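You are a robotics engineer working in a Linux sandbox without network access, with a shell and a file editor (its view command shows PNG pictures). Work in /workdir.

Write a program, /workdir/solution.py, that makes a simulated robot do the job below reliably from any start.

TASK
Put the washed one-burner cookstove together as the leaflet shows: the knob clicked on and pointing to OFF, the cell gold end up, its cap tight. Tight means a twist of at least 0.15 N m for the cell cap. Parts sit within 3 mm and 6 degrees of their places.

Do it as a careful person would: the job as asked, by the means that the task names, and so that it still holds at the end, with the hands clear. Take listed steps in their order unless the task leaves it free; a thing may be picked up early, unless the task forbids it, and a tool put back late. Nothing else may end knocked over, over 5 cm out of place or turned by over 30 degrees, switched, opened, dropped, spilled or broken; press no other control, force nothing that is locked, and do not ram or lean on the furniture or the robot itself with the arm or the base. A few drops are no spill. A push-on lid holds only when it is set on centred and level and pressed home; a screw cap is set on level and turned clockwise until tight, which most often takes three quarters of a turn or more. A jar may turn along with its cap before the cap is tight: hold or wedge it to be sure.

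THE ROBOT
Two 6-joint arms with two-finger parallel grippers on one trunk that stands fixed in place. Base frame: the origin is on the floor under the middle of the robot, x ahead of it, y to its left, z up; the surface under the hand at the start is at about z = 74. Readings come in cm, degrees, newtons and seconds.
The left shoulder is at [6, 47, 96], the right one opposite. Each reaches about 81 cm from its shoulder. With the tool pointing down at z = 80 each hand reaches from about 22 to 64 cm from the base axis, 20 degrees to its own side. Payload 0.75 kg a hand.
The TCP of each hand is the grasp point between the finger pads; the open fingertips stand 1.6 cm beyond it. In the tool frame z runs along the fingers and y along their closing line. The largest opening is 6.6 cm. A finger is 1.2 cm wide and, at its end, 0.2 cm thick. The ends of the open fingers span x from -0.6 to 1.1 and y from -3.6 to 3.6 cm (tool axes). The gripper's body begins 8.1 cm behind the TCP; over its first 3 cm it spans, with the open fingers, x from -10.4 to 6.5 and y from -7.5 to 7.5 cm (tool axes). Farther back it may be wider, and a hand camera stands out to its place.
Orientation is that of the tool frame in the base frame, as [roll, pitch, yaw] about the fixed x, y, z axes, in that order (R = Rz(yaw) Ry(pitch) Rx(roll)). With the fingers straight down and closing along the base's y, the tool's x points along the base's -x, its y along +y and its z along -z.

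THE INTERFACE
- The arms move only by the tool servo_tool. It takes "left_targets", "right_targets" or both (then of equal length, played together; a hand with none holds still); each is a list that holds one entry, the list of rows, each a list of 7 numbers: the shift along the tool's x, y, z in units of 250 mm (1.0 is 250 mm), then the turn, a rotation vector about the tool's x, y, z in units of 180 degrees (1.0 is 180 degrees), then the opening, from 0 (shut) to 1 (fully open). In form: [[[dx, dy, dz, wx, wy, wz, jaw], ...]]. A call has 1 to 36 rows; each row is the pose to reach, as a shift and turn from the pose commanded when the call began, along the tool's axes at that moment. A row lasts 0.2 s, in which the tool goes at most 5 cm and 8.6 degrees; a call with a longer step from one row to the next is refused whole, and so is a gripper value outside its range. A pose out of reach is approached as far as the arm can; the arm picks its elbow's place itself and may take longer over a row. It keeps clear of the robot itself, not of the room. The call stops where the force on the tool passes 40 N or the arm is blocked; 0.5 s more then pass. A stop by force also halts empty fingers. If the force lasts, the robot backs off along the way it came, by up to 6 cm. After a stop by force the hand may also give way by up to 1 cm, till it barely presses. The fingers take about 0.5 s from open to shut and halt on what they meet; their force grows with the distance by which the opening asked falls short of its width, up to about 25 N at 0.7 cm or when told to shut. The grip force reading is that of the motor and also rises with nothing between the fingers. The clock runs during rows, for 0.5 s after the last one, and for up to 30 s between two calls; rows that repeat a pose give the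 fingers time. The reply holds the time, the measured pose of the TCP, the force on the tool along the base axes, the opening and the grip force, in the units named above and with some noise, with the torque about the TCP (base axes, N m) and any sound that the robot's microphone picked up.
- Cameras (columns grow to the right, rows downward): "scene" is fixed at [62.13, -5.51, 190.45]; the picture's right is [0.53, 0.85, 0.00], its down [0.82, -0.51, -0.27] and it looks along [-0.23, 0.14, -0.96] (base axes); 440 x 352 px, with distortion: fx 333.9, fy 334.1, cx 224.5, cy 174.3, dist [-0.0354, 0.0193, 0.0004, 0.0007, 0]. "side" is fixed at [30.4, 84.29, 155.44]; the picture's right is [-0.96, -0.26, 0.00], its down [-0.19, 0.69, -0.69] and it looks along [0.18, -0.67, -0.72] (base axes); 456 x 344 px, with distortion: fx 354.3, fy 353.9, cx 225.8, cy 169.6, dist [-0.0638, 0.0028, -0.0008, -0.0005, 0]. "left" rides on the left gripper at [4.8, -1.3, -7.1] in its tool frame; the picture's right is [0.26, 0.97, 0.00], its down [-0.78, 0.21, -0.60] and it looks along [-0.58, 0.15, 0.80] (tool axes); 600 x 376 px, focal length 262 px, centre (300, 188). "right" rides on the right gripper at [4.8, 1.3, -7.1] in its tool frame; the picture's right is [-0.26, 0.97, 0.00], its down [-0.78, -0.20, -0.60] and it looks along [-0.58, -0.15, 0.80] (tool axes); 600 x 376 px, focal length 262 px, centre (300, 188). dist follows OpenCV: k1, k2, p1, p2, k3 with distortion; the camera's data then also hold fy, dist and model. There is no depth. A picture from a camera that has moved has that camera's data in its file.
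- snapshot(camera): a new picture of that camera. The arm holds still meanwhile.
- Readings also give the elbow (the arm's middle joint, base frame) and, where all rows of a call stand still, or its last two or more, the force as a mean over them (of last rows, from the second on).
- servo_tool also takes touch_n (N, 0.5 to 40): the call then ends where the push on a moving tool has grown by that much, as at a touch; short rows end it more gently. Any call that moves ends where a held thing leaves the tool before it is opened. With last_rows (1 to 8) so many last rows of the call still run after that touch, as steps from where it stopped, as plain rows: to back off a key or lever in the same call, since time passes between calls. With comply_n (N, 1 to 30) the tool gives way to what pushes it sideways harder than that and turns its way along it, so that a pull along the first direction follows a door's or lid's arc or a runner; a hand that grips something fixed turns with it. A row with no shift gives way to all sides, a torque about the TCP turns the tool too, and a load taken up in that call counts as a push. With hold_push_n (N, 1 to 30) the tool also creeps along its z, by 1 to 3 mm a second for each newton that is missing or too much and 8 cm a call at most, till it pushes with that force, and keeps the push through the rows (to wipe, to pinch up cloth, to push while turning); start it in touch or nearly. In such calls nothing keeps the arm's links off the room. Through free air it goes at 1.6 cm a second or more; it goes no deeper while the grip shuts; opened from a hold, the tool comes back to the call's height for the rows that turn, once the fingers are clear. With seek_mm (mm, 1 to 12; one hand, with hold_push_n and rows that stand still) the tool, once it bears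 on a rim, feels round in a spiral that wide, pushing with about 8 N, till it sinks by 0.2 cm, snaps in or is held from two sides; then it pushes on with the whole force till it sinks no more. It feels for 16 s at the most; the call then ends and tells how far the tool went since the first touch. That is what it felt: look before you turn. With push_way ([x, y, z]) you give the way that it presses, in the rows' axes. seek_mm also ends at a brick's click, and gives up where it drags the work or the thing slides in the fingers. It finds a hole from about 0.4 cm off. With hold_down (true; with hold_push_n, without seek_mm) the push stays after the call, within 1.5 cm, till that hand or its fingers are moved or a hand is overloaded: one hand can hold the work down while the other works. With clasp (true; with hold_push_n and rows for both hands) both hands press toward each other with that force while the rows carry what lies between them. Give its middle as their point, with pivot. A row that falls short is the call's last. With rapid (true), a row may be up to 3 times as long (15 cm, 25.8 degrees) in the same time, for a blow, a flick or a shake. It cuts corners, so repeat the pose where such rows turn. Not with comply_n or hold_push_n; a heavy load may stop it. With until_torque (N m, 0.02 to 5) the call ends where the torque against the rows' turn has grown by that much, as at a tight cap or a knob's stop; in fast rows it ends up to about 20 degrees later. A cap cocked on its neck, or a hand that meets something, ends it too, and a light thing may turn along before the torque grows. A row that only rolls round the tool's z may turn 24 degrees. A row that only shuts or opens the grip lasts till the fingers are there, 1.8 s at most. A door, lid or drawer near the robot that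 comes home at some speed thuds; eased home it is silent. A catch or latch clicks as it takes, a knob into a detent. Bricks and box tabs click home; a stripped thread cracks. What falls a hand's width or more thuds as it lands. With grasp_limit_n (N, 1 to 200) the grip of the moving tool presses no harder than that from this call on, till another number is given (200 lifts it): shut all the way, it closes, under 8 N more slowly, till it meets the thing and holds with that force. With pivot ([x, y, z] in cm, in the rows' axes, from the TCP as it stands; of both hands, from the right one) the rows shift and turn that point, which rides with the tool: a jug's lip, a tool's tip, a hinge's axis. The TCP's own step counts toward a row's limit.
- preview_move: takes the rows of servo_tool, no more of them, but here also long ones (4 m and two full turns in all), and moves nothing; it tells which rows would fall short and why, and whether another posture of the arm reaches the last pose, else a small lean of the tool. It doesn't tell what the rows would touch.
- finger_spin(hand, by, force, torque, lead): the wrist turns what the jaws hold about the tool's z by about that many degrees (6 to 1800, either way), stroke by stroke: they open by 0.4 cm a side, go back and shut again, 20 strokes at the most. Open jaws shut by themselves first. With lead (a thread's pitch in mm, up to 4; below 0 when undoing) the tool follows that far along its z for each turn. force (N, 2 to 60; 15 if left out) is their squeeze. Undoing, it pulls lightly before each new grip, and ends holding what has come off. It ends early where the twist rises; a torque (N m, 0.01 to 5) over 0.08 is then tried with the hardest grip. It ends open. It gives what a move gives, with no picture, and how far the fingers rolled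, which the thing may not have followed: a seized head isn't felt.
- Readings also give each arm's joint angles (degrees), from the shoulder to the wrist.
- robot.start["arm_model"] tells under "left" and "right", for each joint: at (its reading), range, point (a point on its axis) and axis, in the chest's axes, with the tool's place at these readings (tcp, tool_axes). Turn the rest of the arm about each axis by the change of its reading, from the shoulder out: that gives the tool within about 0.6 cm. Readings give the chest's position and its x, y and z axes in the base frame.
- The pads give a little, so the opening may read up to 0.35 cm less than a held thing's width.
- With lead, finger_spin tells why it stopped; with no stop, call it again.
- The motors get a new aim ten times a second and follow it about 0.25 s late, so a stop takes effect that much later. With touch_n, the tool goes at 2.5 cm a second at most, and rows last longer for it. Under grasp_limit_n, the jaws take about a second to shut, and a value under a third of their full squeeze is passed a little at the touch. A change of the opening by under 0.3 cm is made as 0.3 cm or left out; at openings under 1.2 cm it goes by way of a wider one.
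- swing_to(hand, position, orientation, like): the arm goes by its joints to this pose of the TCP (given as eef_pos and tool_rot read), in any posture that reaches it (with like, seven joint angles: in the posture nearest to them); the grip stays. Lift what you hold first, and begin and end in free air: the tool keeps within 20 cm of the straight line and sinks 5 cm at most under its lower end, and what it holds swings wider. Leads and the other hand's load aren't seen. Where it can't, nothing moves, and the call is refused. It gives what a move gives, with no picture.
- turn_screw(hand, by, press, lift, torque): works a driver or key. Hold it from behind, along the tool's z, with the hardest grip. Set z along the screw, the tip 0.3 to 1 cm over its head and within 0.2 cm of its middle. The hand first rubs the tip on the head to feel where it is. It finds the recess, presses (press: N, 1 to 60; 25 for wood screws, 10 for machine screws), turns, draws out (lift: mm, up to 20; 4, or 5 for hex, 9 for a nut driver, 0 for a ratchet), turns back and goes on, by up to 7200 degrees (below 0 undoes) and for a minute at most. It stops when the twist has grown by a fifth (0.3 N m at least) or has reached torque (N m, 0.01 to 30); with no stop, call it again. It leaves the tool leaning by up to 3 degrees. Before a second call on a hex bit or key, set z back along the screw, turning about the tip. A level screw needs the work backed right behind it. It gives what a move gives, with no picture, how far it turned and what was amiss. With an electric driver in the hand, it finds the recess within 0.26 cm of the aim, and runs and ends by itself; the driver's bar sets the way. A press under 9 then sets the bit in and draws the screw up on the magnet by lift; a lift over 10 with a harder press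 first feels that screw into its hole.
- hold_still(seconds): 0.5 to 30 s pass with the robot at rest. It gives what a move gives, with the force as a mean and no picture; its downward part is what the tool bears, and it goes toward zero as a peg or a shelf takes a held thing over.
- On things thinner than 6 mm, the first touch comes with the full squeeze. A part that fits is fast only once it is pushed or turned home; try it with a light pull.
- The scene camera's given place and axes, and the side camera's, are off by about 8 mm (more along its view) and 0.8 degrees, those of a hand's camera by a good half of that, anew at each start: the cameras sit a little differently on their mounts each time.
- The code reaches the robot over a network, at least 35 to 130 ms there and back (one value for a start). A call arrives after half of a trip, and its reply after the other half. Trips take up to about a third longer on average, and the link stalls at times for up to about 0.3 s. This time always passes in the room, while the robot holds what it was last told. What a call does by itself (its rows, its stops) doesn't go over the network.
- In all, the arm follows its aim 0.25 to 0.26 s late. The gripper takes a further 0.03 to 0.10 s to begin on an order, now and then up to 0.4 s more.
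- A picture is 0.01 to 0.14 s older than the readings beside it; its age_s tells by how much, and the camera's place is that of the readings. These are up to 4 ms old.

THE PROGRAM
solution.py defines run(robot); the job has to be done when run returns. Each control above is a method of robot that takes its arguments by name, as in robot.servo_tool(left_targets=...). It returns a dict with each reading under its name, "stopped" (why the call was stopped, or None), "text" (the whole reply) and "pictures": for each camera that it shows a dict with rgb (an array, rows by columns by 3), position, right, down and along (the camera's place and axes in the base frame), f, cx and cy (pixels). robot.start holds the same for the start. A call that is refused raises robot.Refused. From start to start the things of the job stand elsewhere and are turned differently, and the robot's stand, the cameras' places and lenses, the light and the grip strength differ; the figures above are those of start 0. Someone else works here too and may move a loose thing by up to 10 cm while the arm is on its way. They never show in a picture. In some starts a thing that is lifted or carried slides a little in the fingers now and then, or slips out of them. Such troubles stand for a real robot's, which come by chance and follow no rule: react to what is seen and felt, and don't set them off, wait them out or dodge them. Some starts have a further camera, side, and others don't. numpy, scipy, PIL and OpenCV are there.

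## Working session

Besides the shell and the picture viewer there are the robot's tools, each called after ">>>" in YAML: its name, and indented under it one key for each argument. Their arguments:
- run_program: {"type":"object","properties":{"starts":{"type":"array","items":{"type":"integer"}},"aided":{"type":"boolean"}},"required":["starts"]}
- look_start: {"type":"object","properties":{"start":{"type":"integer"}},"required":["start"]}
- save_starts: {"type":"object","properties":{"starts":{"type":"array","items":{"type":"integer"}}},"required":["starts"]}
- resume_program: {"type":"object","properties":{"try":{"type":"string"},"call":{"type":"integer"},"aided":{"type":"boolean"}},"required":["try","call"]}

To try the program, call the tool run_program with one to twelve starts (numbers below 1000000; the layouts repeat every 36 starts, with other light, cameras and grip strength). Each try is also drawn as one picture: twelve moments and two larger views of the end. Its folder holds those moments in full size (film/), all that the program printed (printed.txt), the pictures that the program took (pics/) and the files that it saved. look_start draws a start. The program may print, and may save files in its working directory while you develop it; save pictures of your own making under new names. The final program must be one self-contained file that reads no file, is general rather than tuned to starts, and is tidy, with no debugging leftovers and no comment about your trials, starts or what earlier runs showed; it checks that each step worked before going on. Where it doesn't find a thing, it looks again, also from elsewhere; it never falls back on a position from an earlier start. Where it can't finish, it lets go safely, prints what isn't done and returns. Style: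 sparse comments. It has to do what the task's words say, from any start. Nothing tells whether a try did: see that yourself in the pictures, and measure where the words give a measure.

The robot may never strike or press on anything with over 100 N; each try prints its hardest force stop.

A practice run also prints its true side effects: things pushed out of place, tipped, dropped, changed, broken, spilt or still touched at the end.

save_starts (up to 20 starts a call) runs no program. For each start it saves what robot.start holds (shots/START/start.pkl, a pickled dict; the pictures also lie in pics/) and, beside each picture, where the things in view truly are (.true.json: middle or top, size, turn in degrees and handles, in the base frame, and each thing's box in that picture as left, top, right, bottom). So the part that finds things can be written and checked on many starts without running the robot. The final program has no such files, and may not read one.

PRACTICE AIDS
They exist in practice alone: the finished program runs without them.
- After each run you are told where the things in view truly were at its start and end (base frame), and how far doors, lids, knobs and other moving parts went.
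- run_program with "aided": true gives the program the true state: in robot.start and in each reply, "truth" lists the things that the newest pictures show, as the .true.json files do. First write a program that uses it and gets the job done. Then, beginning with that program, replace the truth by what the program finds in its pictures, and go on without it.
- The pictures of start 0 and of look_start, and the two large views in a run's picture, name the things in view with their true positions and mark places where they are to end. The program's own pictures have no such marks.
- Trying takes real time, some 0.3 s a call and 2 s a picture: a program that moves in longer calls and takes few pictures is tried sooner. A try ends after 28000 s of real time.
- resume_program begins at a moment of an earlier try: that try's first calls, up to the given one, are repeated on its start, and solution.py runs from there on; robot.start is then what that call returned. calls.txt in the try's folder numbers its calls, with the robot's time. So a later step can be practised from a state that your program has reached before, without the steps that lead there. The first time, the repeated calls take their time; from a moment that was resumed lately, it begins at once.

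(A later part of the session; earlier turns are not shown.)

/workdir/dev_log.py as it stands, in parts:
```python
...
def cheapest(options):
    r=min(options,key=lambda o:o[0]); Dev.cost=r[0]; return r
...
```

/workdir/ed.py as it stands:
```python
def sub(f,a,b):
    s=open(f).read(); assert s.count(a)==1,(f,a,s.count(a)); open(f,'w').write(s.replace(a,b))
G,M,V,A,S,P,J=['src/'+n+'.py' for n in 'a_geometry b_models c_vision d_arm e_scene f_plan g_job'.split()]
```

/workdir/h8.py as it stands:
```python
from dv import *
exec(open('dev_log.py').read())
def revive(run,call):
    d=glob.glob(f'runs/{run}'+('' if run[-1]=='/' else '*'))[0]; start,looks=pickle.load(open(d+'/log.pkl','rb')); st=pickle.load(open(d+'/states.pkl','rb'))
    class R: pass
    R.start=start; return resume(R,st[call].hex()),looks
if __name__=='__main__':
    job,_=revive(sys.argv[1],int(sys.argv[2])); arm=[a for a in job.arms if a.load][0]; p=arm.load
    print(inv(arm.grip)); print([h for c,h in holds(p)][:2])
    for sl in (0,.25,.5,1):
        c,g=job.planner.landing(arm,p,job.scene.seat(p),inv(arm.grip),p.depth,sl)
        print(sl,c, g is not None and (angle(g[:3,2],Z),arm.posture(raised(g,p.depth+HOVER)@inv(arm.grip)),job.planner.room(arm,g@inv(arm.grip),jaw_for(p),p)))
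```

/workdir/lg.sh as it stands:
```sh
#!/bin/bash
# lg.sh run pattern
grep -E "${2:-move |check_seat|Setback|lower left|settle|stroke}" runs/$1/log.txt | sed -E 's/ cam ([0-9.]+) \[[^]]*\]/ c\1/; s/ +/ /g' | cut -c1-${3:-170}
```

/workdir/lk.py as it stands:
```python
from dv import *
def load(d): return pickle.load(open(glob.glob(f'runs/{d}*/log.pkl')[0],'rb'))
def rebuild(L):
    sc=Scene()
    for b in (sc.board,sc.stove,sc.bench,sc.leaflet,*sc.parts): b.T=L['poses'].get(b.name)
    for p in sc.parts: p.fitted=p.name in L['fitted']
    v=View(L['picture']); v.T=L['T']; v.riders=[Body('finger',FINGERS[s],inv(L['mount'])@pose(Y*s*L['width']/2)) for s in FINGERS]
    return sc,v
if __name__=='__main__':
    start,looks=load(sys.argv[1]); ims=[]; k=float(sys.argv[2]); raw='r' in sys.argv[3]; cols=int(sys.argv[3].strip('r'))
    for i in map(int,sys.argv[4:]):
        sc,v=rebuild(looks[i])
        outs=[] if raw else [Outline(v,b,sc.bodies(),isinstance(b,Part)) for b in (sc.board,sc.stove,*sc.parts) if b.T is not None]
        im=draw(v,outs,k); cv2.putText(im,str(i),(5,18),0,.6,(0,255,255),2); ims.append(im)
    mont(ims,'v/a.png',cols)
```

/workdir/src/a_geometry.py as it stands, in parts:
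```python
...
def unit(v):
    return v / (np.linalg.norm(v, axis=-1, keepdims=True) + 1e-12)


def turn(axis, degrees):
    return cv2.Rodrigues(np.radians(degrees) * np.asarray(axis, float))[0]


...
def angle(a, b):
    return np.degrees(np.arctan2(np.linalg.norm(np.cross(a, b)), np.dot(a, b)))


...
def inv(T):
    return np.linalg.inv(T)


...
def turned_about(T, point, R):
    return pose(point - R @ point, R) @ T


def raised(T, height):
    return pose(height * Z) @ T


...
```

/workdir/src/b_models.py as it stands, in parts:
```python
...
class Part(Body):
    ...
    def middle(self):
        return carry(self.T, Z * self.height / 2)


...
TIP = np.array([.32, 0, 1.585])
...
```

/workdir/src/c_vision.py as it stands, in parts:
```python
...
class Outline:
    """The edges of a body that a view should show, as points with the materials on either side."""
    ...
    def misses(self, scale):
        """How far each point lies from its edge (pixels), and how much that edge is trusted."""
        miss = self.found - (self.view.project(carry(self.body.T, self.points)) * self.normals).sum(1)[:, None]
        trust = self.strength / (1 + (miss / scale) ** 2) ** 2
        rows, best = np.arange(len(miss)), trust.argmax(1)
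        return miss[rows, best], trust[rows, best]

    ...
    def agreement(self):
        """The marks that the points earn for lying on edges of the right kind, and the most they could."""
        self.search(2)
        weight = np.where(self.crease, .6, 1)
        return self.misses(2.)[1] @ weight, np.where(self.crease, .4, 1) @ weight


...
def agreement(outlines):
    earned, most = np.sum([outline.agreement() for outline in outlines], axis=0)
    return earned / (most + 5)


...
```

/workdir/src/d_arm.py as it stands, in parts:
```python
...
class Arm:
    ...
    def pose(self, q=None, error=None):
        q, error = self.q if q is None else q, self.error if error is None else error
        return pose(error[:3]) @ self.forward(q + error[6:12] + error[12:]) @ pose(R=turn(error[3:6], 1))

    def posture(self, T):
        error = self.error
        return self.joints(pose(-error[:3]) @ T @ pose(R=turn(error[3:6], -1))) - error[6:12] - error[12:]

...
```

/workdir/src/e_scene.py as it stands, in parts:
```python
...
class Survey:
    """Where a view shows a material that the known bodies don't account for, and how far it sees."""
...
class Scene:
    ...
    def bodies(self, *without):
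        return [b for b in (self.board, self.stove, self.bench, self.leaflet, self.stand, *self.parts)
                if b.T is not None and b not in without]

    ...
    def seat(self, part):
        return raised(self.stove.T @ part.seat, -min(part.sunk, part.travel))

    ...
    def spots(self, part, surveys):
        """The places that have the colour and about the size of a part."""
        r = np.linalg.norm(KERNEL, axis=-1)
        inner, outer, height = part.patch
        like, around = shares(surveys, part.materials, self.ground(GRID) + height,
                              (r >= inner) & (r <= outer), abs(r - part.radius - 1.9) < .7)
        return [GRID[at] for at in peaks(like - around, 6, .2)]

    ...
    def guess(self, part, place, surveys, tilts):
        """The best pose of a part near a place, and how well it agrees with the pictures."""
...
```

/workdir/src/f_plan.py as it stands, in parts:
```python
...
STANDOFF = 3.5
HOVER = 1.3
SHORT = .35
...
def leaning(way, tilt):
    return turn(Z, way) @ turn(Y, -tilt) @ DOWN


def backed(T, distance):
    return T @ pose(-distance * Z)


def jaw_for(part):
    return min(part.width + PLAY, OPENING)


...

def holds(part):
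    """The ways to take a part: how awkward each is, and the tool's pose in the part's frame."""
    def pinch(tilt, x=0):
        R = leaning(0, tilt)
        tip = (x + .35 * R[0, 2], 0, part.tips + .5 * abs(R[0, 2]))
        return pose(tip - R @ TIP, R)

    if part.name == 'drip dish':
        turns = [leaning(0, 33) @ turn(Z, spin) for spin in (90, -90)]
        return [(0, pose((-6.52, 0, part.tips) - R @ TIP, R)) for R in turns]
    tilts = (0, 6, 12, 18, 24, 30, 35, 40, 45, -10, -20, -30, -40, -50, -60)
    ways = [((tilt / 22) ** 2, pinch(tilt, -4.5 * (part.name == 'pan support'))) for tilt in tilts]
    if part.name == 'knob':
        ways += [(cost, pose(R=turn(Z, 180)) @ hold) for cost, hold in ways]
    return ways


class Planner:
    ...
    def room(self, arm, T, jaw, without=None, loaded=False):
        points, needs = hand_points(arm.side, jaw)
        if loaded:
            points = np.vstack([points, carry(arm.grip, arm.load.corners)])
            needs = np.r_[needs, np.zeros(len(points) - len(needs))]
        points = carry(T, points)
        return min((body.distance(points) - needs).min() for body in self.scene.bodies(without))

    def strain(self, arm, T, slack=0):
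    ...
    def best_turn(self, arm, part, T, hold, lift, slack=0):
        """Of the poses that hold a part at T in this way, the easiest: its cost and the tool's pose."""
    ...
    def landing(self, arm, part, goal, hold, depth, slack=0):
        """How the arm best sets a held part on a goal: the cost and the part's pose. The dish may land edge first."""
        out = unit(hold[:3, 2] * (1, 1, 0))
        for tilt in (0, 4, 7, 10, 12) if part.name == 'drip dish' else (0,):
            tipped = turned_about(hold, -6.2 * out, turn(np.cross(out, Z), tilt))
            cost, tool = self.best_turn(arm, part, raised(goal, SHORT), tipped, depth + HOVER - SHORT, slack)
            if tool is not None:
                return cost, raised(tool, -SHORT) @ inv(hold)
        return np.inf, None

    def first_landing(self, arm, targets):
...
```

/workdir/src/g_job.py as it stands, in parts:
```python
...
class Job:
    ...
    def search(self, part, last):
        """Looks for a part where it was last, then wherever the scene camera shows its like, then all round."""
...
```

```bash
cd /workdir && awk '$1>=68 && $1<=112' runs/035_start213/log.txt | sed -E 's/ +/ /g' | cut -c1-210
```

```text
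 68 122.3 place_load 0.55 grip moved [-0.67 -0.12 -0.21 1.66 0.1 -2.78]
 68 122.3 look #18 right q [ 42. 48. 72. -35. 54. 1.] cam 0.00 [0. 0. 0. 0. 0. 0.] drip dish seat [ -0.21 -32.27 -4.62] tilt [-2.4 -0.3] | true [59.8, -19.3, 78.3] T3 y-108.0 err [0.16 0.03 0.14]
 70 129.1 set_jaw 0.0 lag [0.06 0.36 1.37] F [-13. -15. -2.] w 0.30 load [-0.92 -0.91 7.33]
 70 129.1 travel right to [52.72 7.93 90.33] tilt 42 miss [ 0.01 0.07 -0.1 0.02 -0.19 0.33] lag [0.06 0.36 1.37] F [-13. -15. -2.] w 0.30 load [-0.92 -0.91 7.33]
 71 129.1 place_load 0.57 grip moved [-0.03 -0.01 0.02 -0.14 -0.28 -0.03]
 71 129.1 look #19 right q [ 47. 58. 35. 3. 45. -86.] cam 0.71 [ 0.03 -0.07 -0.15 -0.05 0.14 -0.17] drip dish seat [-0.89 -0.97 7.16] tilt [ 7.3 -6.6] | true [59.2, 11.7, 90.1] T11 y-37.0 err [-0.05 0.19 0.11]
 73 132.0 set_jaw 0.0 lag [0.1 0.37 1.43] F [-14. -15. -1.] w 0.30 load [-0.17 -0.17 3.4 ]
 73 132.0 travel right to [53.53 8.88 86.68] tilt 42 miss [-0.07 -0.14 -0.32 -0.6 0.03 0.42] lag [0.1 0.37 1.43] F [-14. -15. -1.] w 0.30 load [-0.17 -0.17 3.4 ]
 74 132.0 place_load 0.66 grip moved [ 0.02 0.04 0.04 -0.08 0.68 -0.21]
 74 132.0 look #20 right q [ 47. 65. 28. 2. 45. -86.] cam 0.00 [0. 0. 0. 0. 0. 0.] drip dish seat [-0.16 -0.19 3.34] tilt [ 6.1 -7.2] | true [59.9, 12.5, 86.3] T10 y-37.0 err [-0.04 0.18 0.09]
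 75 134.1 glide miss [-0.04 -0.13 -0.79 -0.5 0.15 0.11] lag [0.34 0.18 1.64] F [-7. -8. 1.] w 0.29 load [-0.12 -0.2 1.98]
 76 134.1 place_load 0.71 grip moved [ 0.02 -0.01 -0.2 0.93 -0.95 -0.39]
 76 134.1 look #21 right q [ 47. 66. 30. 3. 43. -86.] cam 0.85 [ 0.04 -0.07 -0.13 -0.06 0.16 -0.09] drip dish seat [-0.14 -0.38 1.98] tilt [ 7.8 -6.9] | true [59.8, 12.2, 85.2] T10 y-38.0 err [ 0.09 0.27 -0.17]
 76 134.1 > trim [-0.07 -0.31 -0.79]
 77 135.8 glide miss [-0.03 -0.18 -0.2 -0.49 0.3 0.05] lag [0.09 0.43 1.48] F [-12. -14. -1.] w 0.29 load [-0.11 -0.25 2.5 ]
 78 137.1 glide miss [ 0. -0.01 -0. -0.19 -0.39 0.01] lag [0.09 0.3 1.38] F [-6. -7. 2.] w 0.29 load [-0.06 -0.08 2.79]
 78 137.1 trim miss [ 0.01 -0.01 0.02] lag [0.09 0.3 1.38] F [-6. -7. 2.] w 0.29 load [-0.06 -0.08 2.79]
 78 137.1 > lower 
 79 138.7 glide miss [-0.09 -0.05 -0.35 -0.36 0.11 0.08] lag [0.13 0.36 1.32] F [4. 3. 2.] w 0.29 load [-0.16 -0.12 1.7 ]
 80 140.3 glide miss [ 0.12 0.1 0.47 0.35 -0.32 0.1 ] lag [0.22 0.01 0.61] F [2. 2. 4.] w 0.29 load [0.05 0.04 1.53]
 81 142.1 glide miss [ 0.26 0.24 0.74 0.85 -1.1 0.24] lag [-0.16 0.14 0.41] F [-2. -2. 8.] w 0.29 load [0.18 0.2 1.56]
 82 143.2 relax lag [0.35 0.33 2.69] F [ 4. 5. -1.] w 0.29 load [0.17 0.23 1.88]
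 82 143.2 lower left 0.48
 83 145.3 glide miss [ 0.05 -0.05 0.32 0.01 -0.43 0.11] lag [0.25 0.59 4.64] F [-2. -3. -5.] w 0.29 load [-0.02 -0.11 3.19]
 84 145.3 place_load 0.67 grip moved [ 0.03 0.02 -0.05 0.19 0.34 -0.02]
 84 145.3 look #22 right q [ 48. 68. 24. 2. 47. -84.] cam 0.00 [0. 0. 0. 0. 0. 0.] drip dish seat [-0.03 -0.17 3.21] tilt [ 7.1 -7.7] | true [59.9, 12.4, 86.3] T10 y-39.0 err [ 0.08 0.3 -0.04]
 84 145.3 > trim [ 0.03 -0.1 0.43]
 85 146.9 glide miss [ 0.07 0.09 0.18 0.22 -0.37 0. ] lag [0.1 0.35 1.45] F [-12. -13. -0.] w 0.29 load [0.01 0.02 3.02]
 86 148.0 glide miss [-0.1 -0.11 -0.7 -0.49 0.35 0.08] lag [0.38 0.6 4.98] F [ 9. 8. -5.] w 0.29 load [-0.17 -0.17 2. ]
 87 149.4 glide miss [-0.12 -0. 0.01 -0.16 0. 0.26] lag [0.15 0.3 1.42] F [-12. -13. 0.] w 0.29 load [-0.21 -0.05 2.77]
 90 153.1 glide miss [ 0.12 0.15 2.71 1.28 -1.39 0.13] lag [-0.16 0.15 -1.38] F [-14. -14. 4.] w 0.29 load [0.06 0.1 5.73]
 90 153.1 trim miss [0.13 0.17 2.96] lag [-0.16 0.15 -1.38] F [-14. -14. 4.] w 0.29 load [0.06 0.1 5.73]
 90 153.1 > lower 
 91 154.7 glide miss [-0.03 0.01 1.29 0.5 -0.59 0.3 ] lag [ 0.19 -0.06 0.14] F [-5. -5. 2.] w 0.29 load [-0.12 -0.02 6.43]
 92 156.5 glide miss [-0.2 -0.21 -0.65 -0.57 0.3 0.34] lag [0.34 0.11 1.93] F [3. 3. 2.] w 0.29 load [-0.3 -0.25 4.79]
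 93 158.2 glide miss [ 0.25 0.15 2.46 1.22 -1.46 0.08] lag [ 0.12 -0.02 -1.02] F [-8. -8. 6.] w 0.29 load [0.19 0.1 6.8 ]
 94 159.8 glide miss [-0.22 -0.25 0.23 -0.2 0.38 0.15] lag [0.14 0.02 0.06] F [-4. -5. 3.] w 0.29 load [-0.31 -0.3 6.08]
 95 161.6 glide miss [-0.08 -0.08 0.13 0.08 0.09 0.14] lag [0.02 0.3 0.8 ] F [-1. -3. 3.] w 0.29 load [-0.16 -0.13 5.5 ]
 96 163.1 glide miss [ 0.01 0.04 1.25 0.58 -0.55 0.14] lag [-0.01 0.25 -0.34] F [-6. -6. 6.] w 0.29 load [-0.06 -0.01 6.15]
 97 164.9 glide miss [-0.15 -0.17 0.45 -0.2 0.08 0.21] lag [-0.06 0.25 0.24] F [-8. -7. 3.] w 0.29 load [-0.24 -0.22 5.67]
 98 166.0 relax lag [0.26 0.19 2.1 ] F [-5. -5. -0.] w 0.29 load [-0.36 -0.28 5.77]
 98 166.0 lower left 4.60
 99 169.2 glide miss [ 0.24 0.22 3.23 1.71 -1.4 -0.01] lag [ 0.07 -0.18 -2.36] F [-5. -6. 7.] w 0.29 load [0.3 0.16 6.34]
 100 169.2 place_load 0.52 grip moved [-0.01 -0.03 -0.05 0.12 0.46 -0.25]
 100 169.2 look #23 right q [ 47. 69. 17. 3. 51. -85.] cam 0.74 [-0.03 -0.14 -0.22 -0.16 0.22 -0.12] drip dish seat [ 0.25 -0.01 6.15] tilt [ 8.4 -8.6] | true [60.2, 12.5, 89.3] T11 y-39.0 err [ 0.06 0.35 -0.11
 100 169.2 > trim [0.21 0.07 3.37]
 101 171.9 glide miss [-0. -0.06 -1.05 -0.58 0.69 0.08] lag [0.29 0.64 4.8 ] F [13. 14. -4.] w 0.29 load [ 0.03 -0.13 1.61]
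 102 173.5 glide miss [-0.13 -0.09 0.06 -0.47 0.16 -0.23] lag [0.15 0.45 2.67] F [7. 8. 0.] w 0.29 load [-0.07 -0.18 2.78]
 104 176.4 glide miss [-0.08 0.05 -0.98 -0.4 0.41 0.28] lag [0.38 0.51 4.56] F [15. 16. -3.] w 0.29 load [-0.06 0.01 1.72]
 105 178.0 glide miss [ 0.04 -0.08 0.37 -0.28 0.12 -0.16] lag [0.46 0.29 3.69] F [ 3. 4. -3.] w 0.29 load [ 0.1 -0.17 3.11]
 106 179.2 glide miss [ 0.05 0.02 -0.49 0.01 -0.01 0.05] lag [0.08 0.41 1.43] F [-13. -13. -0.] w 0.29 load [ 0.09 -0.04 2.29]
 106 179.2 trim miss [ 0.05 0.03 -0.49] lag [0.08 0.41 1.43] F [-13. -13. -0.] w 0.29 load [ 0.09 -0.04 2.29]
 106 179.2 > lower 
 107 181.0 glide miss [-0.04 -0.09 0.98 0.37 -0.39 0.21] lag [ 0.27 0.08 -0.05] F [-16. -17. 4.] w 0.29 load [-0.02 -0.13 2.64]
 108 182.8 glide miss [-0.05 -0.11 0.89 0.16 -0.32 0.28] lag [-0.06 0.32 -0.14] F [-13. -14. 3.] w 0.29 load [-0.02 -0.15 2.67]
 109 183.9 relax lag [0.32 0.33 2.36] F [5. 7. 1.] w 0.29 load [-0.12 -0.25 2.36]
 109 183.9 lower left 1.59
 110 185.3 glide miss [-0.27 -0.24 -0.47 -0.54 0.36 0.42] lag [0.06 0.4 1.03] F [ 1. -1. 2.] w 0.29 load [-0.4 -0.14 2.27]
 111 185.3 place_load 0.81 grip moved [ 0.04 0.01 -0.07 0.3 0.85 -0.18]
 111 185.3 look #24 right q [ 47. 69. 21. 4. 49. -85.] cam 0.84 [ 0.03 -0.06 -0.14 -0.06 0.16 -0.09] drip dish seat [-0.37 -0.28 2.15] tilt [ 6.2 -7.1] | true [59.6, 12.4, 85.3] T9 y-39.0 err [ 0.06 0.2 -0.1 ]
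 111 185.3 > trim [-0.28 -0.34 -0.62]
 112 187.1 glide miss [ 0.08 0.13 1.38 1.71 -1.79 0.55] lag [0.16 0.54 4.74] F [11. 11. -4.] w 0.29 load [-0.04 0.25 4.47]
```

```bash
cd /workdir && python3 -c "
import pickle
s=pickle.load(open('shots/0/start.pkl','rb'))
print(s['arm_model']['right']['range'])
"; for d in runs/0{2[5-9],3}*_start*; do [ -f $d/log.txt ] && awk -v d=$(basename $d) '/look #.*drip dish seat/{l=$0} /lower left/{if(l){print d, $NF, l; exit}}' $d/log.txt; done | sed -E 's/ +/ /g; s/cam [0-9.]+ \[[^]]*\]//; s/[0-9]+ [0-9.]+ look #[0-9]+//; s/drip dish seat.*true//; s/ y-?[0-9.]+ err.*//' | awk '{print}' | sort -t']' -k1,1 | cut -c1-120; cat mc.py
```

```text
[[-175.0, 175.0], [-104.0, 70.0], [0.0, 0.0], [2.0, 178.0], [-175.0, 175.0], [-105.0, 126.0], [-175.0, 175.0]]
025_start13 -0.25  right q [25. 47. 60. 30. 64. 16.]   [55.1, -7.0, 84.6] T1
025_start14 -0.17  right q [37. 51. 54. 26. 61. 27.]   [50.2, 3.0, 84.6] T0
025_start20 0.45  right q [ 48. 64. 34. -0. 38. -88.]   [59.8, 12.3, 85.4] T12
025_start21 -0.07  right q [39. 32. 90. 22. 32. 49.]   [49.8, -2.2, 84.7] T1
025_start6 -0.09  right q [ 44. 41. 71. -22. 43. -41.]   [60.2, -7.0, 84.8] T0
025_start9 -0.17  right q [45. 52. 51. 9. 47. 81.]   [55.1, 7.8, 84.6] T1
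029_start11 1.02  right q [37. 54. 47. 15. 49. 65.]   [60.3, 3.2, 84.6] T2
029_start18 -0.12  right q [45. 47. 61. 19. 46. 46.]   [50.0, 7.6, 84.7] T0
029_start19 -0.14  right q [51. 55. 44. 5. 51. 82.]   [50.3, 12.9, 84.6] T0
029_start24 -0.27  right q [33. 42. 71. 28. 54. 16.]   [50.2, -2.2, 84.5] T1
029_start26 0.06  right q [ 57. 45. 65. -18. 42. -56.]   [50.0, 7.8, 84.5] T1
029_start28 -0.21  right q [45. 50. 54. 15. 52. 45.]   [50.1, 7.9, 84.6] T1
029_start33 0.21  right q [ 43. 65. 31. 20. 43. -117.]   [60.1, 12.3, 86.1] T13
029_start4 -0.14  right q [24. 48. 59. 33. 65. 15.]   [55.2, -7.0, 84.6] T0
030_start109 -0.37  right q [33. 46. 63. 25. 53. 37.]   [55.1, -2.2, 84.8] T1
030_start110 -0.13  right q [ 54. 50. 55. -23. 52. -37.]   [55.2, 2.8, 84.6] T1
030_start111 0.01  right q [33. 42. 71. 31. 54. 21.]   [50.1, -1.9, 84.7] T0
030_start115 -0.08  right q [43. 53. 48. 18. 51. 69.]   [55.2, 7.9, 84.8] T1
030_start116 -0.33  right q [32. 41. 71. 33. 54. 22.]   [50.1, -2.2, 84.6] T1
030_start118 -0.13  right q [30. 42. 70. 36. 56. 14.]   [50.1, -2.1, 84.6] T1
030_start120 -0.08  right q [44. 54. 47. 10. 51. 69.]   [55.2, 7.9, 84.6] T0
030_start123 -0.10  right q [37. 50. 54. 22. 53. 39.]   [55.1, 2.9, 84.7] T1
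030_start125 -0.13  right q [32. 44. 67. 28. 49. 36.]   [55.3, -2.0, 84.4] T0
030_start130 0.01  right q [44. 49. 58. 20. 48. 49.]   [50.0, 7.9, 84.3] T1
030_start131 -0.24  right q [37. 48. 58. 28. 58. 23.]   [50.3, 3.0, 84.6] T1
030_start133 -0.08  right q [37. 51. 54. 21. 53. 44.]   [55.2, 2.9, 84.5] T1
032_start111 0.06  right q [30. 52. 52. 31. 70. 7.]   [50.2, -2.3, 84.9] T1
032_start123 -0.18  right q [37. 50. 55. 23. 54. 37.]   [55.1, 2.8, 84.4] T1
032_start29 -0.28  right q [37. 50. 54. 23. 53. 38.]   [55.1, 3.0, 84.7] T1
032_start30 -0.09  right q [36. 49. 57. 30. 60. 21.]   [50.1, 2.9, 84.4] T0
032_start31 -0.08  right q [37. 53. 50. 19. 57. 47.]   [55.0, 2.9, 84.4] T1
032_start32 -0.06  right q [ 54. 48. 58. -27. 58. -25.]   [55.2, -2.0, 84.7] T0
032_start34 -0.11  right q [ 55. 48. 58. -29. 58. -20.]   [55.0, -2.2, 84.6] T0
032_start35 -0.03  right q [ 58. 43. 67. -26. 50. -31.]   [50.0, 2.8, 84.8] T1
032_start99 -0.13  right q [36. 50. 55. 29. 61. 29.]   [50.2, 3.0, 84.6] T1
033_start146 -0.05  right q [35. 50. 55. 30. 54. 38.]   [55.1, 2.9, 84.5] T2
033_start149 -0.06  right q [ 58. 44. 66. -24. 52. -23.]   [50.1, 2.9, 84.4] T0
033_start152 -0.15  right q [30. 51. 53. 33. 70. 7.]   [50.2, -1.9, 84.6] T1
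033_start154 -0.13  right q [30. 42. 70. 37. 56. 13.]   [50.3, -2.0, 84.4] T1
033_start156 -0.01  right q [44. 54. 47. 11. 51. 68.]   [55.1, 7.9, 84.2] T1
033_start158 0.01  right q [37. 49. 59. 26. 56. 24.]   [50.1, 2.9, 84.3] T1
033_start160 0.04  right q [ 52. 62. 34. -19. 51. -64.]   [59.9, 7.5, 84.4] T4
033_start161 0.08  right q [32. 44. 66. 29. 50. 32.]   [55.1, -1.9, 84.4] T2
033_start162 -0.22  right q [45. 48. 59. 18. 46. 53.]   [50.2, 8.0, 84.7] T0
033_start165 -0.21  right q [32. 43. 69. 30. 56. 19.]   [50.1, -2.2, 84.6] T1
033_start167 0.01  right q [37. 49. 58. 30. 58. 21.]   [50.1, 2.8, 84.2] T1
033_start172 -0.03  right q [45. 50. 55. 16. 51. 48.]   [50.2, 8.1, 84.7] T0
035_start183 -0.27  right q [32. 42. 70. 31. 54. 21.]   [50.3, -2.0, 84.7] T1
035_start186 -0.14  right q [ 47. 47. 61. -28. 55. -28.]   [60.0, -7.2, 84.4] T1
035_start191 -0.03  right q [ 46. 53. 50. -6. 47. -68.]   [60.0, 2.8, 84.6] T1
035_start193 -0.17  right q [25. 46. 62. 31. 63. 10.]   [55.1, -7.2, 84.8] T1
035_start194 -0.03  right q [38. 48. 59. 25. 57. 23.]   [50.3, 3.1, 85.0] T0
035_start195 -0.06  right q [37. 50. 55. 22. 52. 37.]   [55.2, 2.9, 84.6] T1
035_start198 -0.01  right q [45. 47. 60. 18. 46. 50.]   [50.1, 7.8, 84.3] T1
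035_start200 0.41  right q [ 49. 70. 21. -1. 49. -87.]   [59.9, 12.6, 85.3] T9
035_start201 -0.21  right q [32. 41. 72. 32. 54. 11.]   [50.0, -2.4, 84.9] T3
035_start204 -0.25  right q [33. 43. 69. 28. 55. 21.]   [50.1, -2.1, 84.6] T1
035_start208 -0.06  right q [45. 51. 54. 16. 52. 48.]   [50.1, 7.9, 84.4] T1
035_start213 0.48  right q [ 47. 66. 30. 3. 43. -86.]   [59.8, 12.2, 85.2] T10
from h8 import *
import re
cv2.setNumThreads(1)
seen={}
for d in sorted(glob.glob('runs/025*')+glob.glob('runs/029*')+glob.glob('runs/03[023]*')): seen[int(d.split('start')[1])%36]=d
_r=Planner.route
def route(s,*a):
    s.n+=1; r=_r(s,*a); s.c=r[0]; return r
Planner.route=route
def one(a):
    s,d=a; rng=np.random.default_rng(s)
    call=int(re.search(r'(?m)^ *(\d+) .*persist survey',open(d+'/log.txt').read())[1])
    job,_=revive(d[5:]+'/',call); sc,pl=job.scene,job.planner; out=[]
    for p in sc.parts:
        T0=p.T
        if T0 is None: out.append(p.name+' none'); continue
        for k in range(int(sys.argv[1])):
            p.T=T0
            if k:
                for _ in range(50):
                    place=p.middle()[:2]*0+carry(T0,Z*p.height/2)[:2]+turn(Z,rng.uniform(0,360))[:2,0]*rng.uniform(5,10)
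                    p.T=sc.laid(p,place,turn(Z,rng.uniform(0,360))@(T0[:3,:3] if T0[2,2]<.2 else np.eye(3)))
                    c=carry(p.T,p.corners); g=sc.ground(c[:,:2])
                    if np.ptp(g)==0 and g[0]<80 and c[:,0].min()>sc.board.T[0,3]-20.5 and min(b.distance(c+.1*Z).min() for b in sc.bodies(p,sc.bench,sc.board))>1 and min(x.distance(carry(inv(sc.board.T),c)).min() for x in BOARD[1:])>.5: break
                else: continue
            pl.n=0
            try: pl.move(p); r=f'{pl.n}' if pl.n>1 else ''
            except Setback: r='FAIL'
            if r: out.append(f"{p.name[-4:]}{'*' if k else ''}:{r}{carry(inv(sc.board.T),p.middle())[:2].round()}")
        p.T=sc.seat(p); p.fitted=True
    return f'{s} {sc.board.T[:2,3].round()} '+' '.join(out)
from multiprocessing import Pool
for r in Pool(2).imap(one,sorted(seen.items())): print(r,flush=True)
```

```bash
cd /workdir
cat dv.py h8.py sv5.py; cat > h16.py <<'E'
from lk import *
start,looks=load(sys.argv[1]); name=sys.argv[2]; ids=list(map(int,sys.argv[3:]))
views=[rebuild(looks[i])[1] for i in ids]; sc=rebuild(looks[ids[-1]])[0]; p=[p for p in sc.parts if name in p.name][0]; p.T=None
print(looks[ids[-1]]['truth'][p.name])
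sv=[Survey(v,sc.bodies()) for v in views]
for place in sc.spots(p,sv):
  for tilts in ((0,),(25,),(55,),(90,),(125,),(160,),(180,)):
    q,T=sc.guess(p,place,sv,tilts); p.T=T
    outs=[Outline(v,p,sc.bodies(),True) for v in views]
    e,m=np.sum([o.agreement() for o in outs],0)
    cr=np.concatenate([o.crease for o in outs]); tr=np.concatenate([o.misses(2.)[1] for o in outs])
    print(place,tilts,f'{q:.2f} e {e:.0f} m {m:.0f} crease {cr.sum()} {tr[cr].mean()*2:.2f} other {(~cr).sum()} {tr[~cr].mean():.2f}',p.middle().round(1),round(angle(T[:3,2],Z))); p.T=None
E
export OMP_NUM_THREADS=1; python3 h16.py 035_start191 top 41 42; ./lg.sh 032_start99 "move |check_seat|Setback|settle|look #|^burner" 200 | sed -n '/move burner top/,/move pan/p'
```

```text
import glob,pickle,time,sys
for f in sorted(glob.glob('src/*.py')): exec(compile(open(f).read(),f,'exec'))
from mont import mont
np.set_printoptions(suppress=True,precision=2,linewidth=200)
NAMES={'drip dish':'drip dish','mixing tube':'mixing tube','brass burner ring':'brass ring','burner top':'burner top','pan support':'pan support','knob collar':'collar','igniter cell':'cell','burner knob':'knob','cell cap':'cap','one-burner stove body':'stove','burner parts board':'board','burner leaflet':'leaflet'}
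def draw(view,outs,k=2,box=None,gamma=0.7):
    im=cv2.resize((255*(view.rgb[:,:,::-1].clip(0,255)/255)**gamma).astype(np.uint8),None,fx=k,fy=k,interpolation=cv2.INTER_CUBIC)
    for o in outs:
        if o.view is not view or not len(o.points): continue
        o.search(2); m,t=o.misses(1.5)
        for p,tt,c in zip(o.pixels()[0],t,o.crease):
            cv2.circle(im,tuple(np.round(((p+.5)*k-.5)*16).astype(int).clip(-99999,99999).tolist()),10,((255,200,0) if c else (0,255,0)) if tt>(.15 if c else .3) else (0,0,255),-1,cv2.LINE_AA,4)
    if box: im=im[max(0,int(box[1]*k)):int(box[3]*k),max(0,int(box[0]*k)):int(box[2]*k)]
    return np.ascontiguousarray(im)
from dv import *
exec(open('dev_log.py').read())
def revive(run,call):
    d=glob.glob(f'runs/{run}'+('' if run[-1]=='/' else '*'))[0]; start,looks=pickle.load(open(d+'/log.pkl','rb')); st=pickle.load(open(d+'/states.pkl','rb'))
    class R: pass
    R.start=start; return resume(R,st[call].hex()),looks
if __name__=='__main__':
    job,_=revive(sys.argv[1],int(sys.argv[2])); arm=[a for a in job.arms if a.load][0]; p=arm.load
    print(inv(arm.grip)); print([h for c,h in holds(p)][:2])
    for sl in (0,.25,.5,1):
        c,g=job.planner.landing(arm,p,job.scene.seat(p),inv(arm.grip),p.depth,sl)
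        print(sl,c, g is not None and (angle(g[:3,2],Z),arm.posture(raised(g,p.depth+HOVER)@inv(arm.grip)),job.planner.room(arm,g@inv(arm.grip),jaw_for(p),p)))
from sv import *
for a in sys.argv[1:]:
    d,n=a.split(':'); start,sc,views,tr,W=survey('runs/'+d); sc.find_parts(views,sc.parts); p=[p for p in sc.parts if n in p.name][0]; e=tr[p.name]
    print(a,e['centre'],e['tilt'],'chosen',carry(W,p.middle()),angle(p.T[:3,2],Z).round())
    for q,T,x in sc.guesses[0]:
        if x is p and q>.4: print('  ',round(q,2),carry(W@T,Z*p.height/2),T[:3,2])
{'name': 'burner top', 'centre': [42.9, 26.2, 77.1], 'size': [4.0, 4.0, 1.9], 'yaw': -157.0, 'tilt': 139, 'foot_top_z': [75.0, 79.1], 'call': 201}
[44.5 25.5] (0,) 0.70 e 67 m 92 crease 15 0.10 other 88 0.75 [44.3 25.9 76.3] 9
[44.5 25.5] (25,) 0.86 e 98 m 114 crease 17 0.94 other 110 0.85 [44.2 25.9 76.6] 40
[44.5 25.5] (55,) 0.89 e 104 m 116 crease 22 0.95 other 111 0.88 [44.2 25.9 76.7] 41
[44.5 25.5] (90,) 0.84 e 103 m 117 crease 24 0.92 other 111 0.86 [44.2 25.9 76.7] 42
[44.5 25.5] (125,) 0.89 e 121 m 136 crease 103 0.80 other 111 0.87 [44.1 26.2 77.1] 138
[44.5 25.5] (160,) 0.86 e 124 m 139 crease 104 0.81 other 114 0.87 [44.1 26.2 77.1] 139
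[44.5 25.5] (180,) 0.59 e 73 m 115 crease 84 0.24 other 95 0.70 [44.4 25.8 76.5] 163
 137 218.6 move burner top left tilt 19 cost 1.9 rest False
 140 225.3 look #30 left q [-10. 13. 134. 9. 49. 14.] c0.69
 140 225.3 settle 0.75 burner top seat [-21.41 43.49 -12.32] tilt [ 0. -0.] | true [28.8, 46.4, 74.9] T0 y53.0 err [0. 0.01 0.06]
 145 232.7 look #31 left q [ -8. 16. 134. 7. 47. 17.] c0.65 burner top seat [-21.28 43.6 -10.49] tilt [ 0.4 -0.2] | true [28.9, 46.5, 76.7] T0 y53.0 err [0.03 0.02 0.09]
 146 236.3 !! Setback travel stopped in row 6 (left hand): the held thing left the tool; the commanded pose is now the measured one
 153 244.5 look #32 left q [ -4. -18. 141. 2. 65. 32.] c0.79
 156 249.5 look #33 left q [ -4. -13. 136. -11. 64. -33.] c0.84
burner top seat [-15.84 48.64 -12.02] tilt [-13.2 13.7] | true [34.1, 51.1, 76.0] T90 y140.0 err [ 0.5 0.67 -0.79]
 156 249.5 move burner top left tilt 1 cost 0.7 rest False
 159 253.7 look #34 left q [ 12. 11. 133. -4. 37. -33.] c0.80
 159 253.7 settle 0.62 burner top seat [-16.49 48.06 -11.54] tilt [-29.4 30.4] | true [34.1, 51.1, 76.0] T90 y140.0 err [ 0.09 0.33 -0.51]
 164 262.6 look #35 left q [ 18. 25. 117. -15. 59. -22.] c0.82 burner top seat [-16.96 47.77 -9.2 ] tilt [-51.8 50. ] | true [34.0, 51.1, 77.6] T90 y138.0 err [-0.12 0.24 -0.18]
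 167 272.3 look #36 left q [-52. 34. 82. 47. 32. -71.] c0.82 burner top seat [-0.08 0.18 1.63] tilt [-0.1 0.8] | true [50.0, 3.1, 88.8] T19 y-16.0 err [ 0.09 -0.03 0.11]
 169 274.3 look #37 left q [-52. 35. 83. 50. 31. -73.] c0.84 burner top seat [-0.06 0.19 0.83] tilt [-0.1 0.6] | true [50.0, 3.1, 87.9] T18 y-16.0 err [ 0.12 -0.04 0.21]
 180 289.1 look #38 left q [-52. 35. 82. 51. 31. -75.] c0.79 burner top seat [-0.21 0.07 0.46] tilt [ 1.4 10.2] | true [50.2, 3.0, 87.7] T11 y-16.0 err [-0.08 -0.11 0.03]
 189 303.8 look #39 left q [ -57. 32. 94. 79. 34. -105.] c0.82
 189 303.8 check_seat 0.76 fitted False burner top seat [ 0.22 -0.1 0.02] tilt [-0.8 -5.8] | true [50.3, 3.0, 87.2] T0 y-15.0 err [-0.03 -0.26 0.1 ]
 189 303.8 move burner top left tilt 23 cost 0.7 rest False
 192 309.2 look #40 left q [-47. 39. 60. 7. 58. -20.] c0.79
 192 309.2 settle 0.75 burner top seat [ 0.09 -0.07 -0.01] tilt [-0. -0.4] | true [50.3, 3.0, 87.2] T0 y-15.0 err [-0.07 -0.26 0.07]
 197 316.5 look #41 left q [-45. 47. 47. 1. 67. -16.] c0.78 burner top seat [-0.01 -0.07 1.6 ] tilt [-0. -0.1] | true [50.2, 2.9, 88.9] T0 y-16.0 err [-0.06 -0.17 -0.02]
 200 319.8 look #42 left q [-45. 47. 46. 2. 68. -17.] c0.79 burner top seat [0.07 0.18 2.01] tilt [ 0.4 -0. ] | true [50.2, 3.2, 89.3] T1 y-15.0 err [ 0.02 -0.26 -0.01]
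 202 322.1 look #43 left q [-45. 47. 48. 1. 65. -17.] c0.74 burner top seat [ 0.02 -0.03 0.94] tilt [-0.3 -0.1] | true [50.2, 3.0, 88.2] T0 y-15.0 err [-0.04 -0.26 0.02]
 209 333.1 look #44 left q [-46. 43. 52. 2. 66. -17.] c0.80
 209 333.1 check_seat 0.90 fitted True burner top seat [ 0.04 -0.15 0. ] tilt [0. 0.] | true [50.3, 2.9, 87.2] T0 y-16.0 err [-0.11 -0.29 0.08]
 209 333.1 move pan support left tilt 12 cost 0.5 rest False
```

```bash
cd /workdir && cp -r src /tmp/src_035 && cat > e1.py <<'E'
from ed import *
sub(P,'''def holds(part):
    """The ways to take a part: how awkward each is, and the tool's pose in the part's frame."""
    def pinch(tilt, x=0):
        R = leaning(0, tilt)
        tip = (x + .35 * R[0, 2], 0, part.tips + .5 * abs(R[0, 2]))
        return pose(tip - R @ TIP, R)

    if part.name == 'drip dish':''','''def pinch(part, tilt):
    R = leaning(0, tilt)
    tip = (.35 * R[0, 2] - 4.5 * (part.name == 'pan support'), 0, part.tips + .5 * abs(R[0, 2]))
    return pose(tip - R @ TIP, R)


def holds(part):
    """The ways to take a part: how awkward each is, and the tool's pose in the part's frame."""
    if part.name == 'drip dish':''')
sub(P,'''pinch(tilt, -4.5 * (part.name == 'pan support'))) for''','''pinch(part, tilt)) for''')
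sub(P,'''        out = unit(hold[:3, 2] * (1, 1, 0))
        for tilt in (0, 4, 7, 10, 12) if part.name == 'drip dish' else (0,):
            tipped = turned_about(hold, -6.2 * out, turn(np.cross(out, Z), tilt))
            cost, tool = self.best_turn(arm, part, raised(goal, SHORT), tipped, depth + HOVER - SHORT, slack)
            if tool is not None:
                return cost, raised(tool, -SHORT) @ inv(hold)
        return np.inf, None
''','''        out, options = unit(hold[:3, 2] * (1, 1, 0)), [(np.inf, None)]
        for tilt in (0, 4, 7, 10, 12, 14) if part.name == 'drip dish' else (0,):
            tipped = turned_about(hold, -6.2 * out, turn(np.cross(out, Z), tilt))
            cost, tool = self.best_turn(arm, part, raised(goal, SHORT), tipped, depth + HOVER - SHORT, slack)
            if tool is not None:
                options.append((cost + tilt / 3, raised(tool, -SHORT) @ inv(hold)))
        return cheapest(options)
''')
E
python3 e1.py; cat > h17.py <<'E'
from h8 import *
import re
for d in sys.argv[1:]:
    d=glob.glob(f'runs/{d}')[0]
    call=int(re.search(r'(?m)^ *(\d+) .*persist survey',open(d+'/log.txt').read())[1])
    job,_=revive(d[5:]+'/',call); sc,pl=job.scene,job.planner; p=sc.parts[0]; arm=job.arms[1]
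    for _,h in holds(p):
        c,g=pl.landing(arm,p,sc.seat(p),h,p.depth)
        print(d,sc.stove.T[:2,3],round(c,1),g is not None and (angle(g[:3,2],Z).round(),arm.posture(g@h).round()))
E
export OMP_NUM_THREADS=1; python3 h17.py 035_start213 035_start200 029_start33 025_start20 033_start160 035_start191 029_start19 030_start120
```

```text
runs/035_start213 [59.09 14.17] 8.3 (np.float64(12.0), array([42., 66., 32., 23., 39., 61.]))
runs/035_start213 [59.09 14.17] 8.2 (np.float64(12.0), array([  42.,   65.,   34.,   24.,   38., -119.]))
runs/035_start200 [58.88 17.12] 8.5 (np.float64(14.0), array([43., 65., 37., 22., 34., 59.]))
runs/035_start200 [58.88 17.12] 8.1 (np.float64(12.0), array([  43.,   65.,   35.,   21.,   37., -119.]))
runs/029_start33 [59.57 11.41] 8.2 (np.float64(12.0), array([42., 66., 32., 24., 39., 60.]))
runs/029_start33 [59.57 11.41] 8.0 (np.float64(12.0), array([  42.,   65.,   35.,   24.,   37., -119.]))
runs/025_start20 [60.3  14.44] 8.6 (np.float64(14.0), array([43., 65., 37., 23., 35., 59.]))
runs/025_start20 [60.3  14.44] 8.2 (np.float64(12.0), array([  43.,   65.,   35.,   21.,   37., -119.]))
runs/033_start160 [61.66  8.84] 2.9 (np.float64(4.0), array([42., 61., 38., 13., 45., 62.]))
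runs/033_start160 [61.66  8.84] 3.0 (np.float64(4.0), array([ 52.,  62.,  38., -20.,  45., -62.]))
runs/035_start191 [61.43  3.06] 0.4 (np.float64(0.0), array([37., 54., 51., 18., 45., 59.]))
runs/035_start191 [61.43  3.06] 0.3 (np.float64(0.0), array([ 47.,  52.,  54., -14.,  42., -64.]))
runs/029_start19 [48.83 13.79] 0.5 (np.float64(0.0), array([51., 54., 50.,  7., 45., 81.]))
runs/029_start19 [48.83 13.79] 0.7 (np.float64(0.0), array([ 51.,  54.,  51.,   7.,  43., -98.]))
runs/030_start120 [54.19  8.15] 0.4 (np.float64(0.0), array([44., 53., 53., 13., 44., 66.]))
runs/030_start120 [54.19  8.15] 0.4 (np.float64(0.0), array([ 54.,  55.,  49., -18.,  48., -58.]))
```

```bash
cd /workdir && python3 -c "
import pickle,numpy as np
np.set_printoptions(suppress=True,precision=1,linewidth=200)
for s in pickle.load(open('runs/035_start213/sends.pkl','rb')):
    if 75<=s['call']<=102: print(s['call'],s['by'][-3],'q',s['q'][:5],'order',s['orders'][-1][:5],'lead',(s['orders'][-1]-s['q'])[:5],len(s['orders']))
"
```

```text
75 glide q [47.2 65.6 29.6  3.4 43. ] order [47.  64.8 29.   3.6 42.9] lead [-0.1 -0.9 -0.7  0.2 -0.1] 6
77 glide q [47.2 67.2 25.2  3.3 46.5] order [47.5 66.5 24.4  3.  46.3] lead [ 0.2 -0.7 -0.8 -0.3 -0.2] 5
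78 glide q [47.4 68.3 22.6  2.7 47.9] order [47.5 67.9 21.2  3.  48.5] lead [ 0.1 -0.3 -1.4  0.2  0.6] 4
79 glide q [47.7 68.5 24.   1.8 46.6] order [47.8 67.9 23.3  1.9 46.4] lead [ 0.1 -0.6 -0.7  0.1 -0.2] 6
80 glide q [47.6 69.  24.   2.  45.3] order [47.5 68.4 24.4  2.  44.7] lead [-0.1 -0.6  0.4  0.  -0.6] 6
81 glide q [47.6 68.8 24.9  1.8 43.7] order [47.8 68.5 24.7  1.8 44.1] lead [ 0.1 -0.3 -0.2  0.1  0.4] 7
82 g q [47.6 68.6 24.9  2.  43.9] order [47.6 66.9 24.3  1.8 43.7] lead [-0.  -1.7 -0.6 -0.1 -0.1] 4
83 glide q [47.6 67.6 23.6  1.7 47.4] order [47.8 65.  21.6  1.8 48.2] lead [ 0.1 -2.6 -2.1  0.1  0.9] 7
85 glide q [47.7 68.1 23.1  1.5 46.9] order [47.8 67.5 22.3  1.6 46.9] lead [ 0.1 -0.6 -0.9  0.2 -0. ] 4
86 glide q [47.7 67.5 26.   1.4 45.3] order [47.8 64.1 25.1  1.4 45.4] lead [ 0.1 -3.4 -0.8 -0.   0.1] 4
87 glide q [47.8 68.1 23.3  1.6 47.5] order [47.8 68.  21.3  1.7 48.3] lead [ 0.  -0.1 -1.9  0.1  0.8] 5
88 g q [47.8 69.  22.1  1.7 47.3] order [47.8 68.  21.3  1.2 47.3] lead [ 0.1 -1.  -0.8 -0.5  0.1] 4
89 g q [47.7 69.7 21.3  1.2 48.6] order [47.8 68.  21.3  0.8 48.3] lead [ 0.1 -1.7  0.  -0.4 -0.4] 4
90 glide q [47.8 68.7 17.2  1.2 51.8] order [47.9 72.  12.9  1.5 53.7] lead [ 0.1  3.3 -4.3  0.3  1.9] 5
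91 glide q [47.5 69.2 14.3  2.8 54.6] order [47.3 70.2 12.3  2.9 55.4] lead [-0.2  0.9 -2.   0.1  0.8] 6
92 glide q [47.5 68.8 17.5  2.8 53.4] order [47.3 69.8 12.5  2.7 55.7] lead [-0.1  1.  -4.9 -0.1  2.3] 7
93 glide q [47.5 69.1 14.6  2.5 53.4] order [47.4 69.9 15.   2.6 52.5] lead [-0.1  0.7  0.4  0.2 -0.9] 7
94 glide q [47.4 69.1 14.5  3.  55.8] order [47.4 70.5 11.6  2.9 56.9] lead [-0.   1.4 -2.8 -0.2  1.1] 6
95 glide q [47.4 70.5 13.1  3.  55.4] order [47.6 70.4 12.3  2.8 55.2] lead [ 0.2 -0.1 -0.8 -0.2 -0.3] 7
96 glide q [47.5 69.4 14.6  2.8 54.2] order [47.6 71.1 12.1  2.8 54.7] lead [ 0.1  1.7 -2.5  0.   0.5] 6
97 glide q [47.5 69.1 15.5  2.8 54.7] order [47.6 70.7 12.1  2.8 56. ] lead [ 0.2  1.6 -3.4 -0.   1.4] 7
98 g q [47.5 68.4 16.4  2.8 54.7] order [47.4 67.9 14.2  2.9 55.3] lead [-0.1 -0.5 -2.1  0.   0.6] 4
99 glide q [47.4 68.6 16.8  2.8 51.4] order [47.2 70.3 17.3  2.7 50.3] lead [-0.1  1.7  0.5 -0.1 -1.1] 14
101 glide q [47.4 68.1 26.   2.8 43.7] order [47.6 64.1 26.8  2.6 42.6] lead [ 0.2 -4.   0.7 -0.3 -1. ] 10
102 glide q [47.5 67.8 24.1  2.4 46.4] order [47.6 66.5 22.5  2.6 47.1] lead [ 0.1 -1.3 -1.6  0.2  0.6] 6
```

```bash
cd /workdir && cat > h18.py <<'E'
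from h8 import *
import re
d=glob.glob(f'runs/{sys.argv[1]}')[0]
call=int(re.search(r'(?m)^ *(\d+) .*persist survey',open(d+'/log.txt').read())[1])
job,_=revive(d[5:]+'/',call); sc,pl=job.scene,job.planner; p=sc.parts[0]; arm=job.arms[1]
_,hold=holds(p)[1]; out=unit(hold[:3, 2] * (1, 1, 0))
for tilt in (10,12,14):
    tipped = turned_about(hold, -6.2 * out, turn(np.cross(out, Z), tilt))
    for spin in (30,45,60):
        tool=raised(sc.seat(p),SHORT)@pose(R=turn(Z,spin))@tipped
        print(tilt,spin,arm.posture(tool).round(),arm.posture(raised(tool,2.35)).round(),pl.strain(arm,tool).round(1),pl.room(arm,tool,jaw_for(p),p).round(2),[pl.room(arm,backed(tool,d),jaw_for(p)+.6,p).round(2) for d in (.7,STANDOFF)])
E
export OMP_NUM_THREADS=1; python3 h18.py 035_start213
```

```text
Traceback (most recent call last):
  File "/workdir/h18.py", line 11, in <module>
    print(tilt,spin,arm.posture(tool).round(),arm.posture(raised(tool,2.35)).round(),pl.strain(arm,tool).round(1),pl.room(arm,tool,jaw_for(p),p).round(2),[pl.room(arm,backed(tool,d),jaw_for(p)+.6,p).round(2) for d in (.7,STANDOFF)])
                                                                                     ^^^^^^^^^^^^^^^^^^^^^^^^^
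AttributeError: 'float' object has no attribute 'round'
```

```bash
cd /workdir && sed -i 's/pl.strain(arm,tool).round(1)/round(pl.strain(arm,tool),1)/' h18.py; export OMP_NUM_THREADS=1; python3 h18.py 035_start213 | sed 's/np.float64//g'
```

```text
10 30 [ 53.  76.  11. -16.  54. -62.] [ 53.  73.  11. -15.  56. -63.] inf 0.22 [(0.53), (1.79)]
10 45 [ 48.  64.  34.   0.  38. -86.] [ 48.  63.  32.   1.  41. -87.] 3.1 0.05 [(0.04), (1.83)]
10 60 [  42.   67.   28.   21.   44. -116.] [  42.   66.   26.   20.   47. -115.] inf 0.22 [(0.53), (1.79)]
12 30 [ 53.  70.  23. -19.  46. -58.] [ 53.  70.  20. -18.  50. -60.] inf 0.18 [(0.46), (1.7)]
12 45 [ 48.  62.  39.  -0.  33. -85.] [ 48.  61.  38.   0.  36. -86.] 2.3 0.05 [(0.04), (1.92)]
12 60 [  42.   65.   34.   24.   38. -119.] [  42.   63.   33.   22.   41. -118.] 4.0 0.18 [(0.46), (1.7)]
14 30 [ 53.  67.  31. -23.  41. -54.] [ 53.  66.  29. -21.  43. -56.] inf 0.14 [(0.39), (1.78)]
14 45 [ 48.  61.  43.  -1.  29. -85.] [ 48.  59.  42.  -1.  31. -85.] 2.3 0.06 [(0.04), (1.99)]
14 60 [  42.   63.   39.   27.   34. -122.] [  42.   61.   38.   25.   37. -121.] 3.6 0.14 [(0.39), (1.78)]
```

```bash
cd /workdir && for d in runs/0{2[5-9],3}*_start*; do [ -f $d/log.txt ] && awk '/ move /{p=$4" "$5} /lower left/{print p, $NF}' $d/log.txt; done | sed -E 's/ (left|right) / /' | python3 -c "
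import sys,collections
D=collections.defaultdict(list)
for l in sys.stdin:
    *n,v=l.split(); D[' '.join(n)].append(float(v))
for k,v in D.items(): print(k,len(v),sorted(x for x in v if x>.2))
"
```

```text
drip dish 74 [0.21, 0.36, 0.41, 0.45, 0.48, 0.52, 0.54, 0.56, 0.58, 0.61, 0.93, 0.94, 0.94, 1.02, 1.59, 4.29, 4.6, 6.18]
mixing tube 58 [3.5]
brass ring 58 [0.27]
burner top 61 [0.27, 0.36, 0.55]
pan support 61 [0.51]
collar 63 [0.21, 0.25, 0.29, 0.81]
knob 73 [0.22, 0.31, 0.34, 0.86]
cell 59 [0.21, 0.22, 0.22, 0.23, 0.23, 0.24, 0.24, 0.25, 0.26, 0.27, 0.28, 0.28, 0.29, 0.3, 0.3, 0.31, 0.32, 0.32, 0.32, 0.33, 0.33, 0.33, 0.33, 0.33, 0.34, 0.35, 0.36, 0.36, 0.36, 0.37, 0.37, 0.37, 0.37, 0.37, 0.38, 0.38, 0.41, 0.41, 0.42, 0.43, 0.45, 0.45, 0.5, 0.54, 3.74, 3.96]
cap 58 [0.21, 0.71]
 1 []
```

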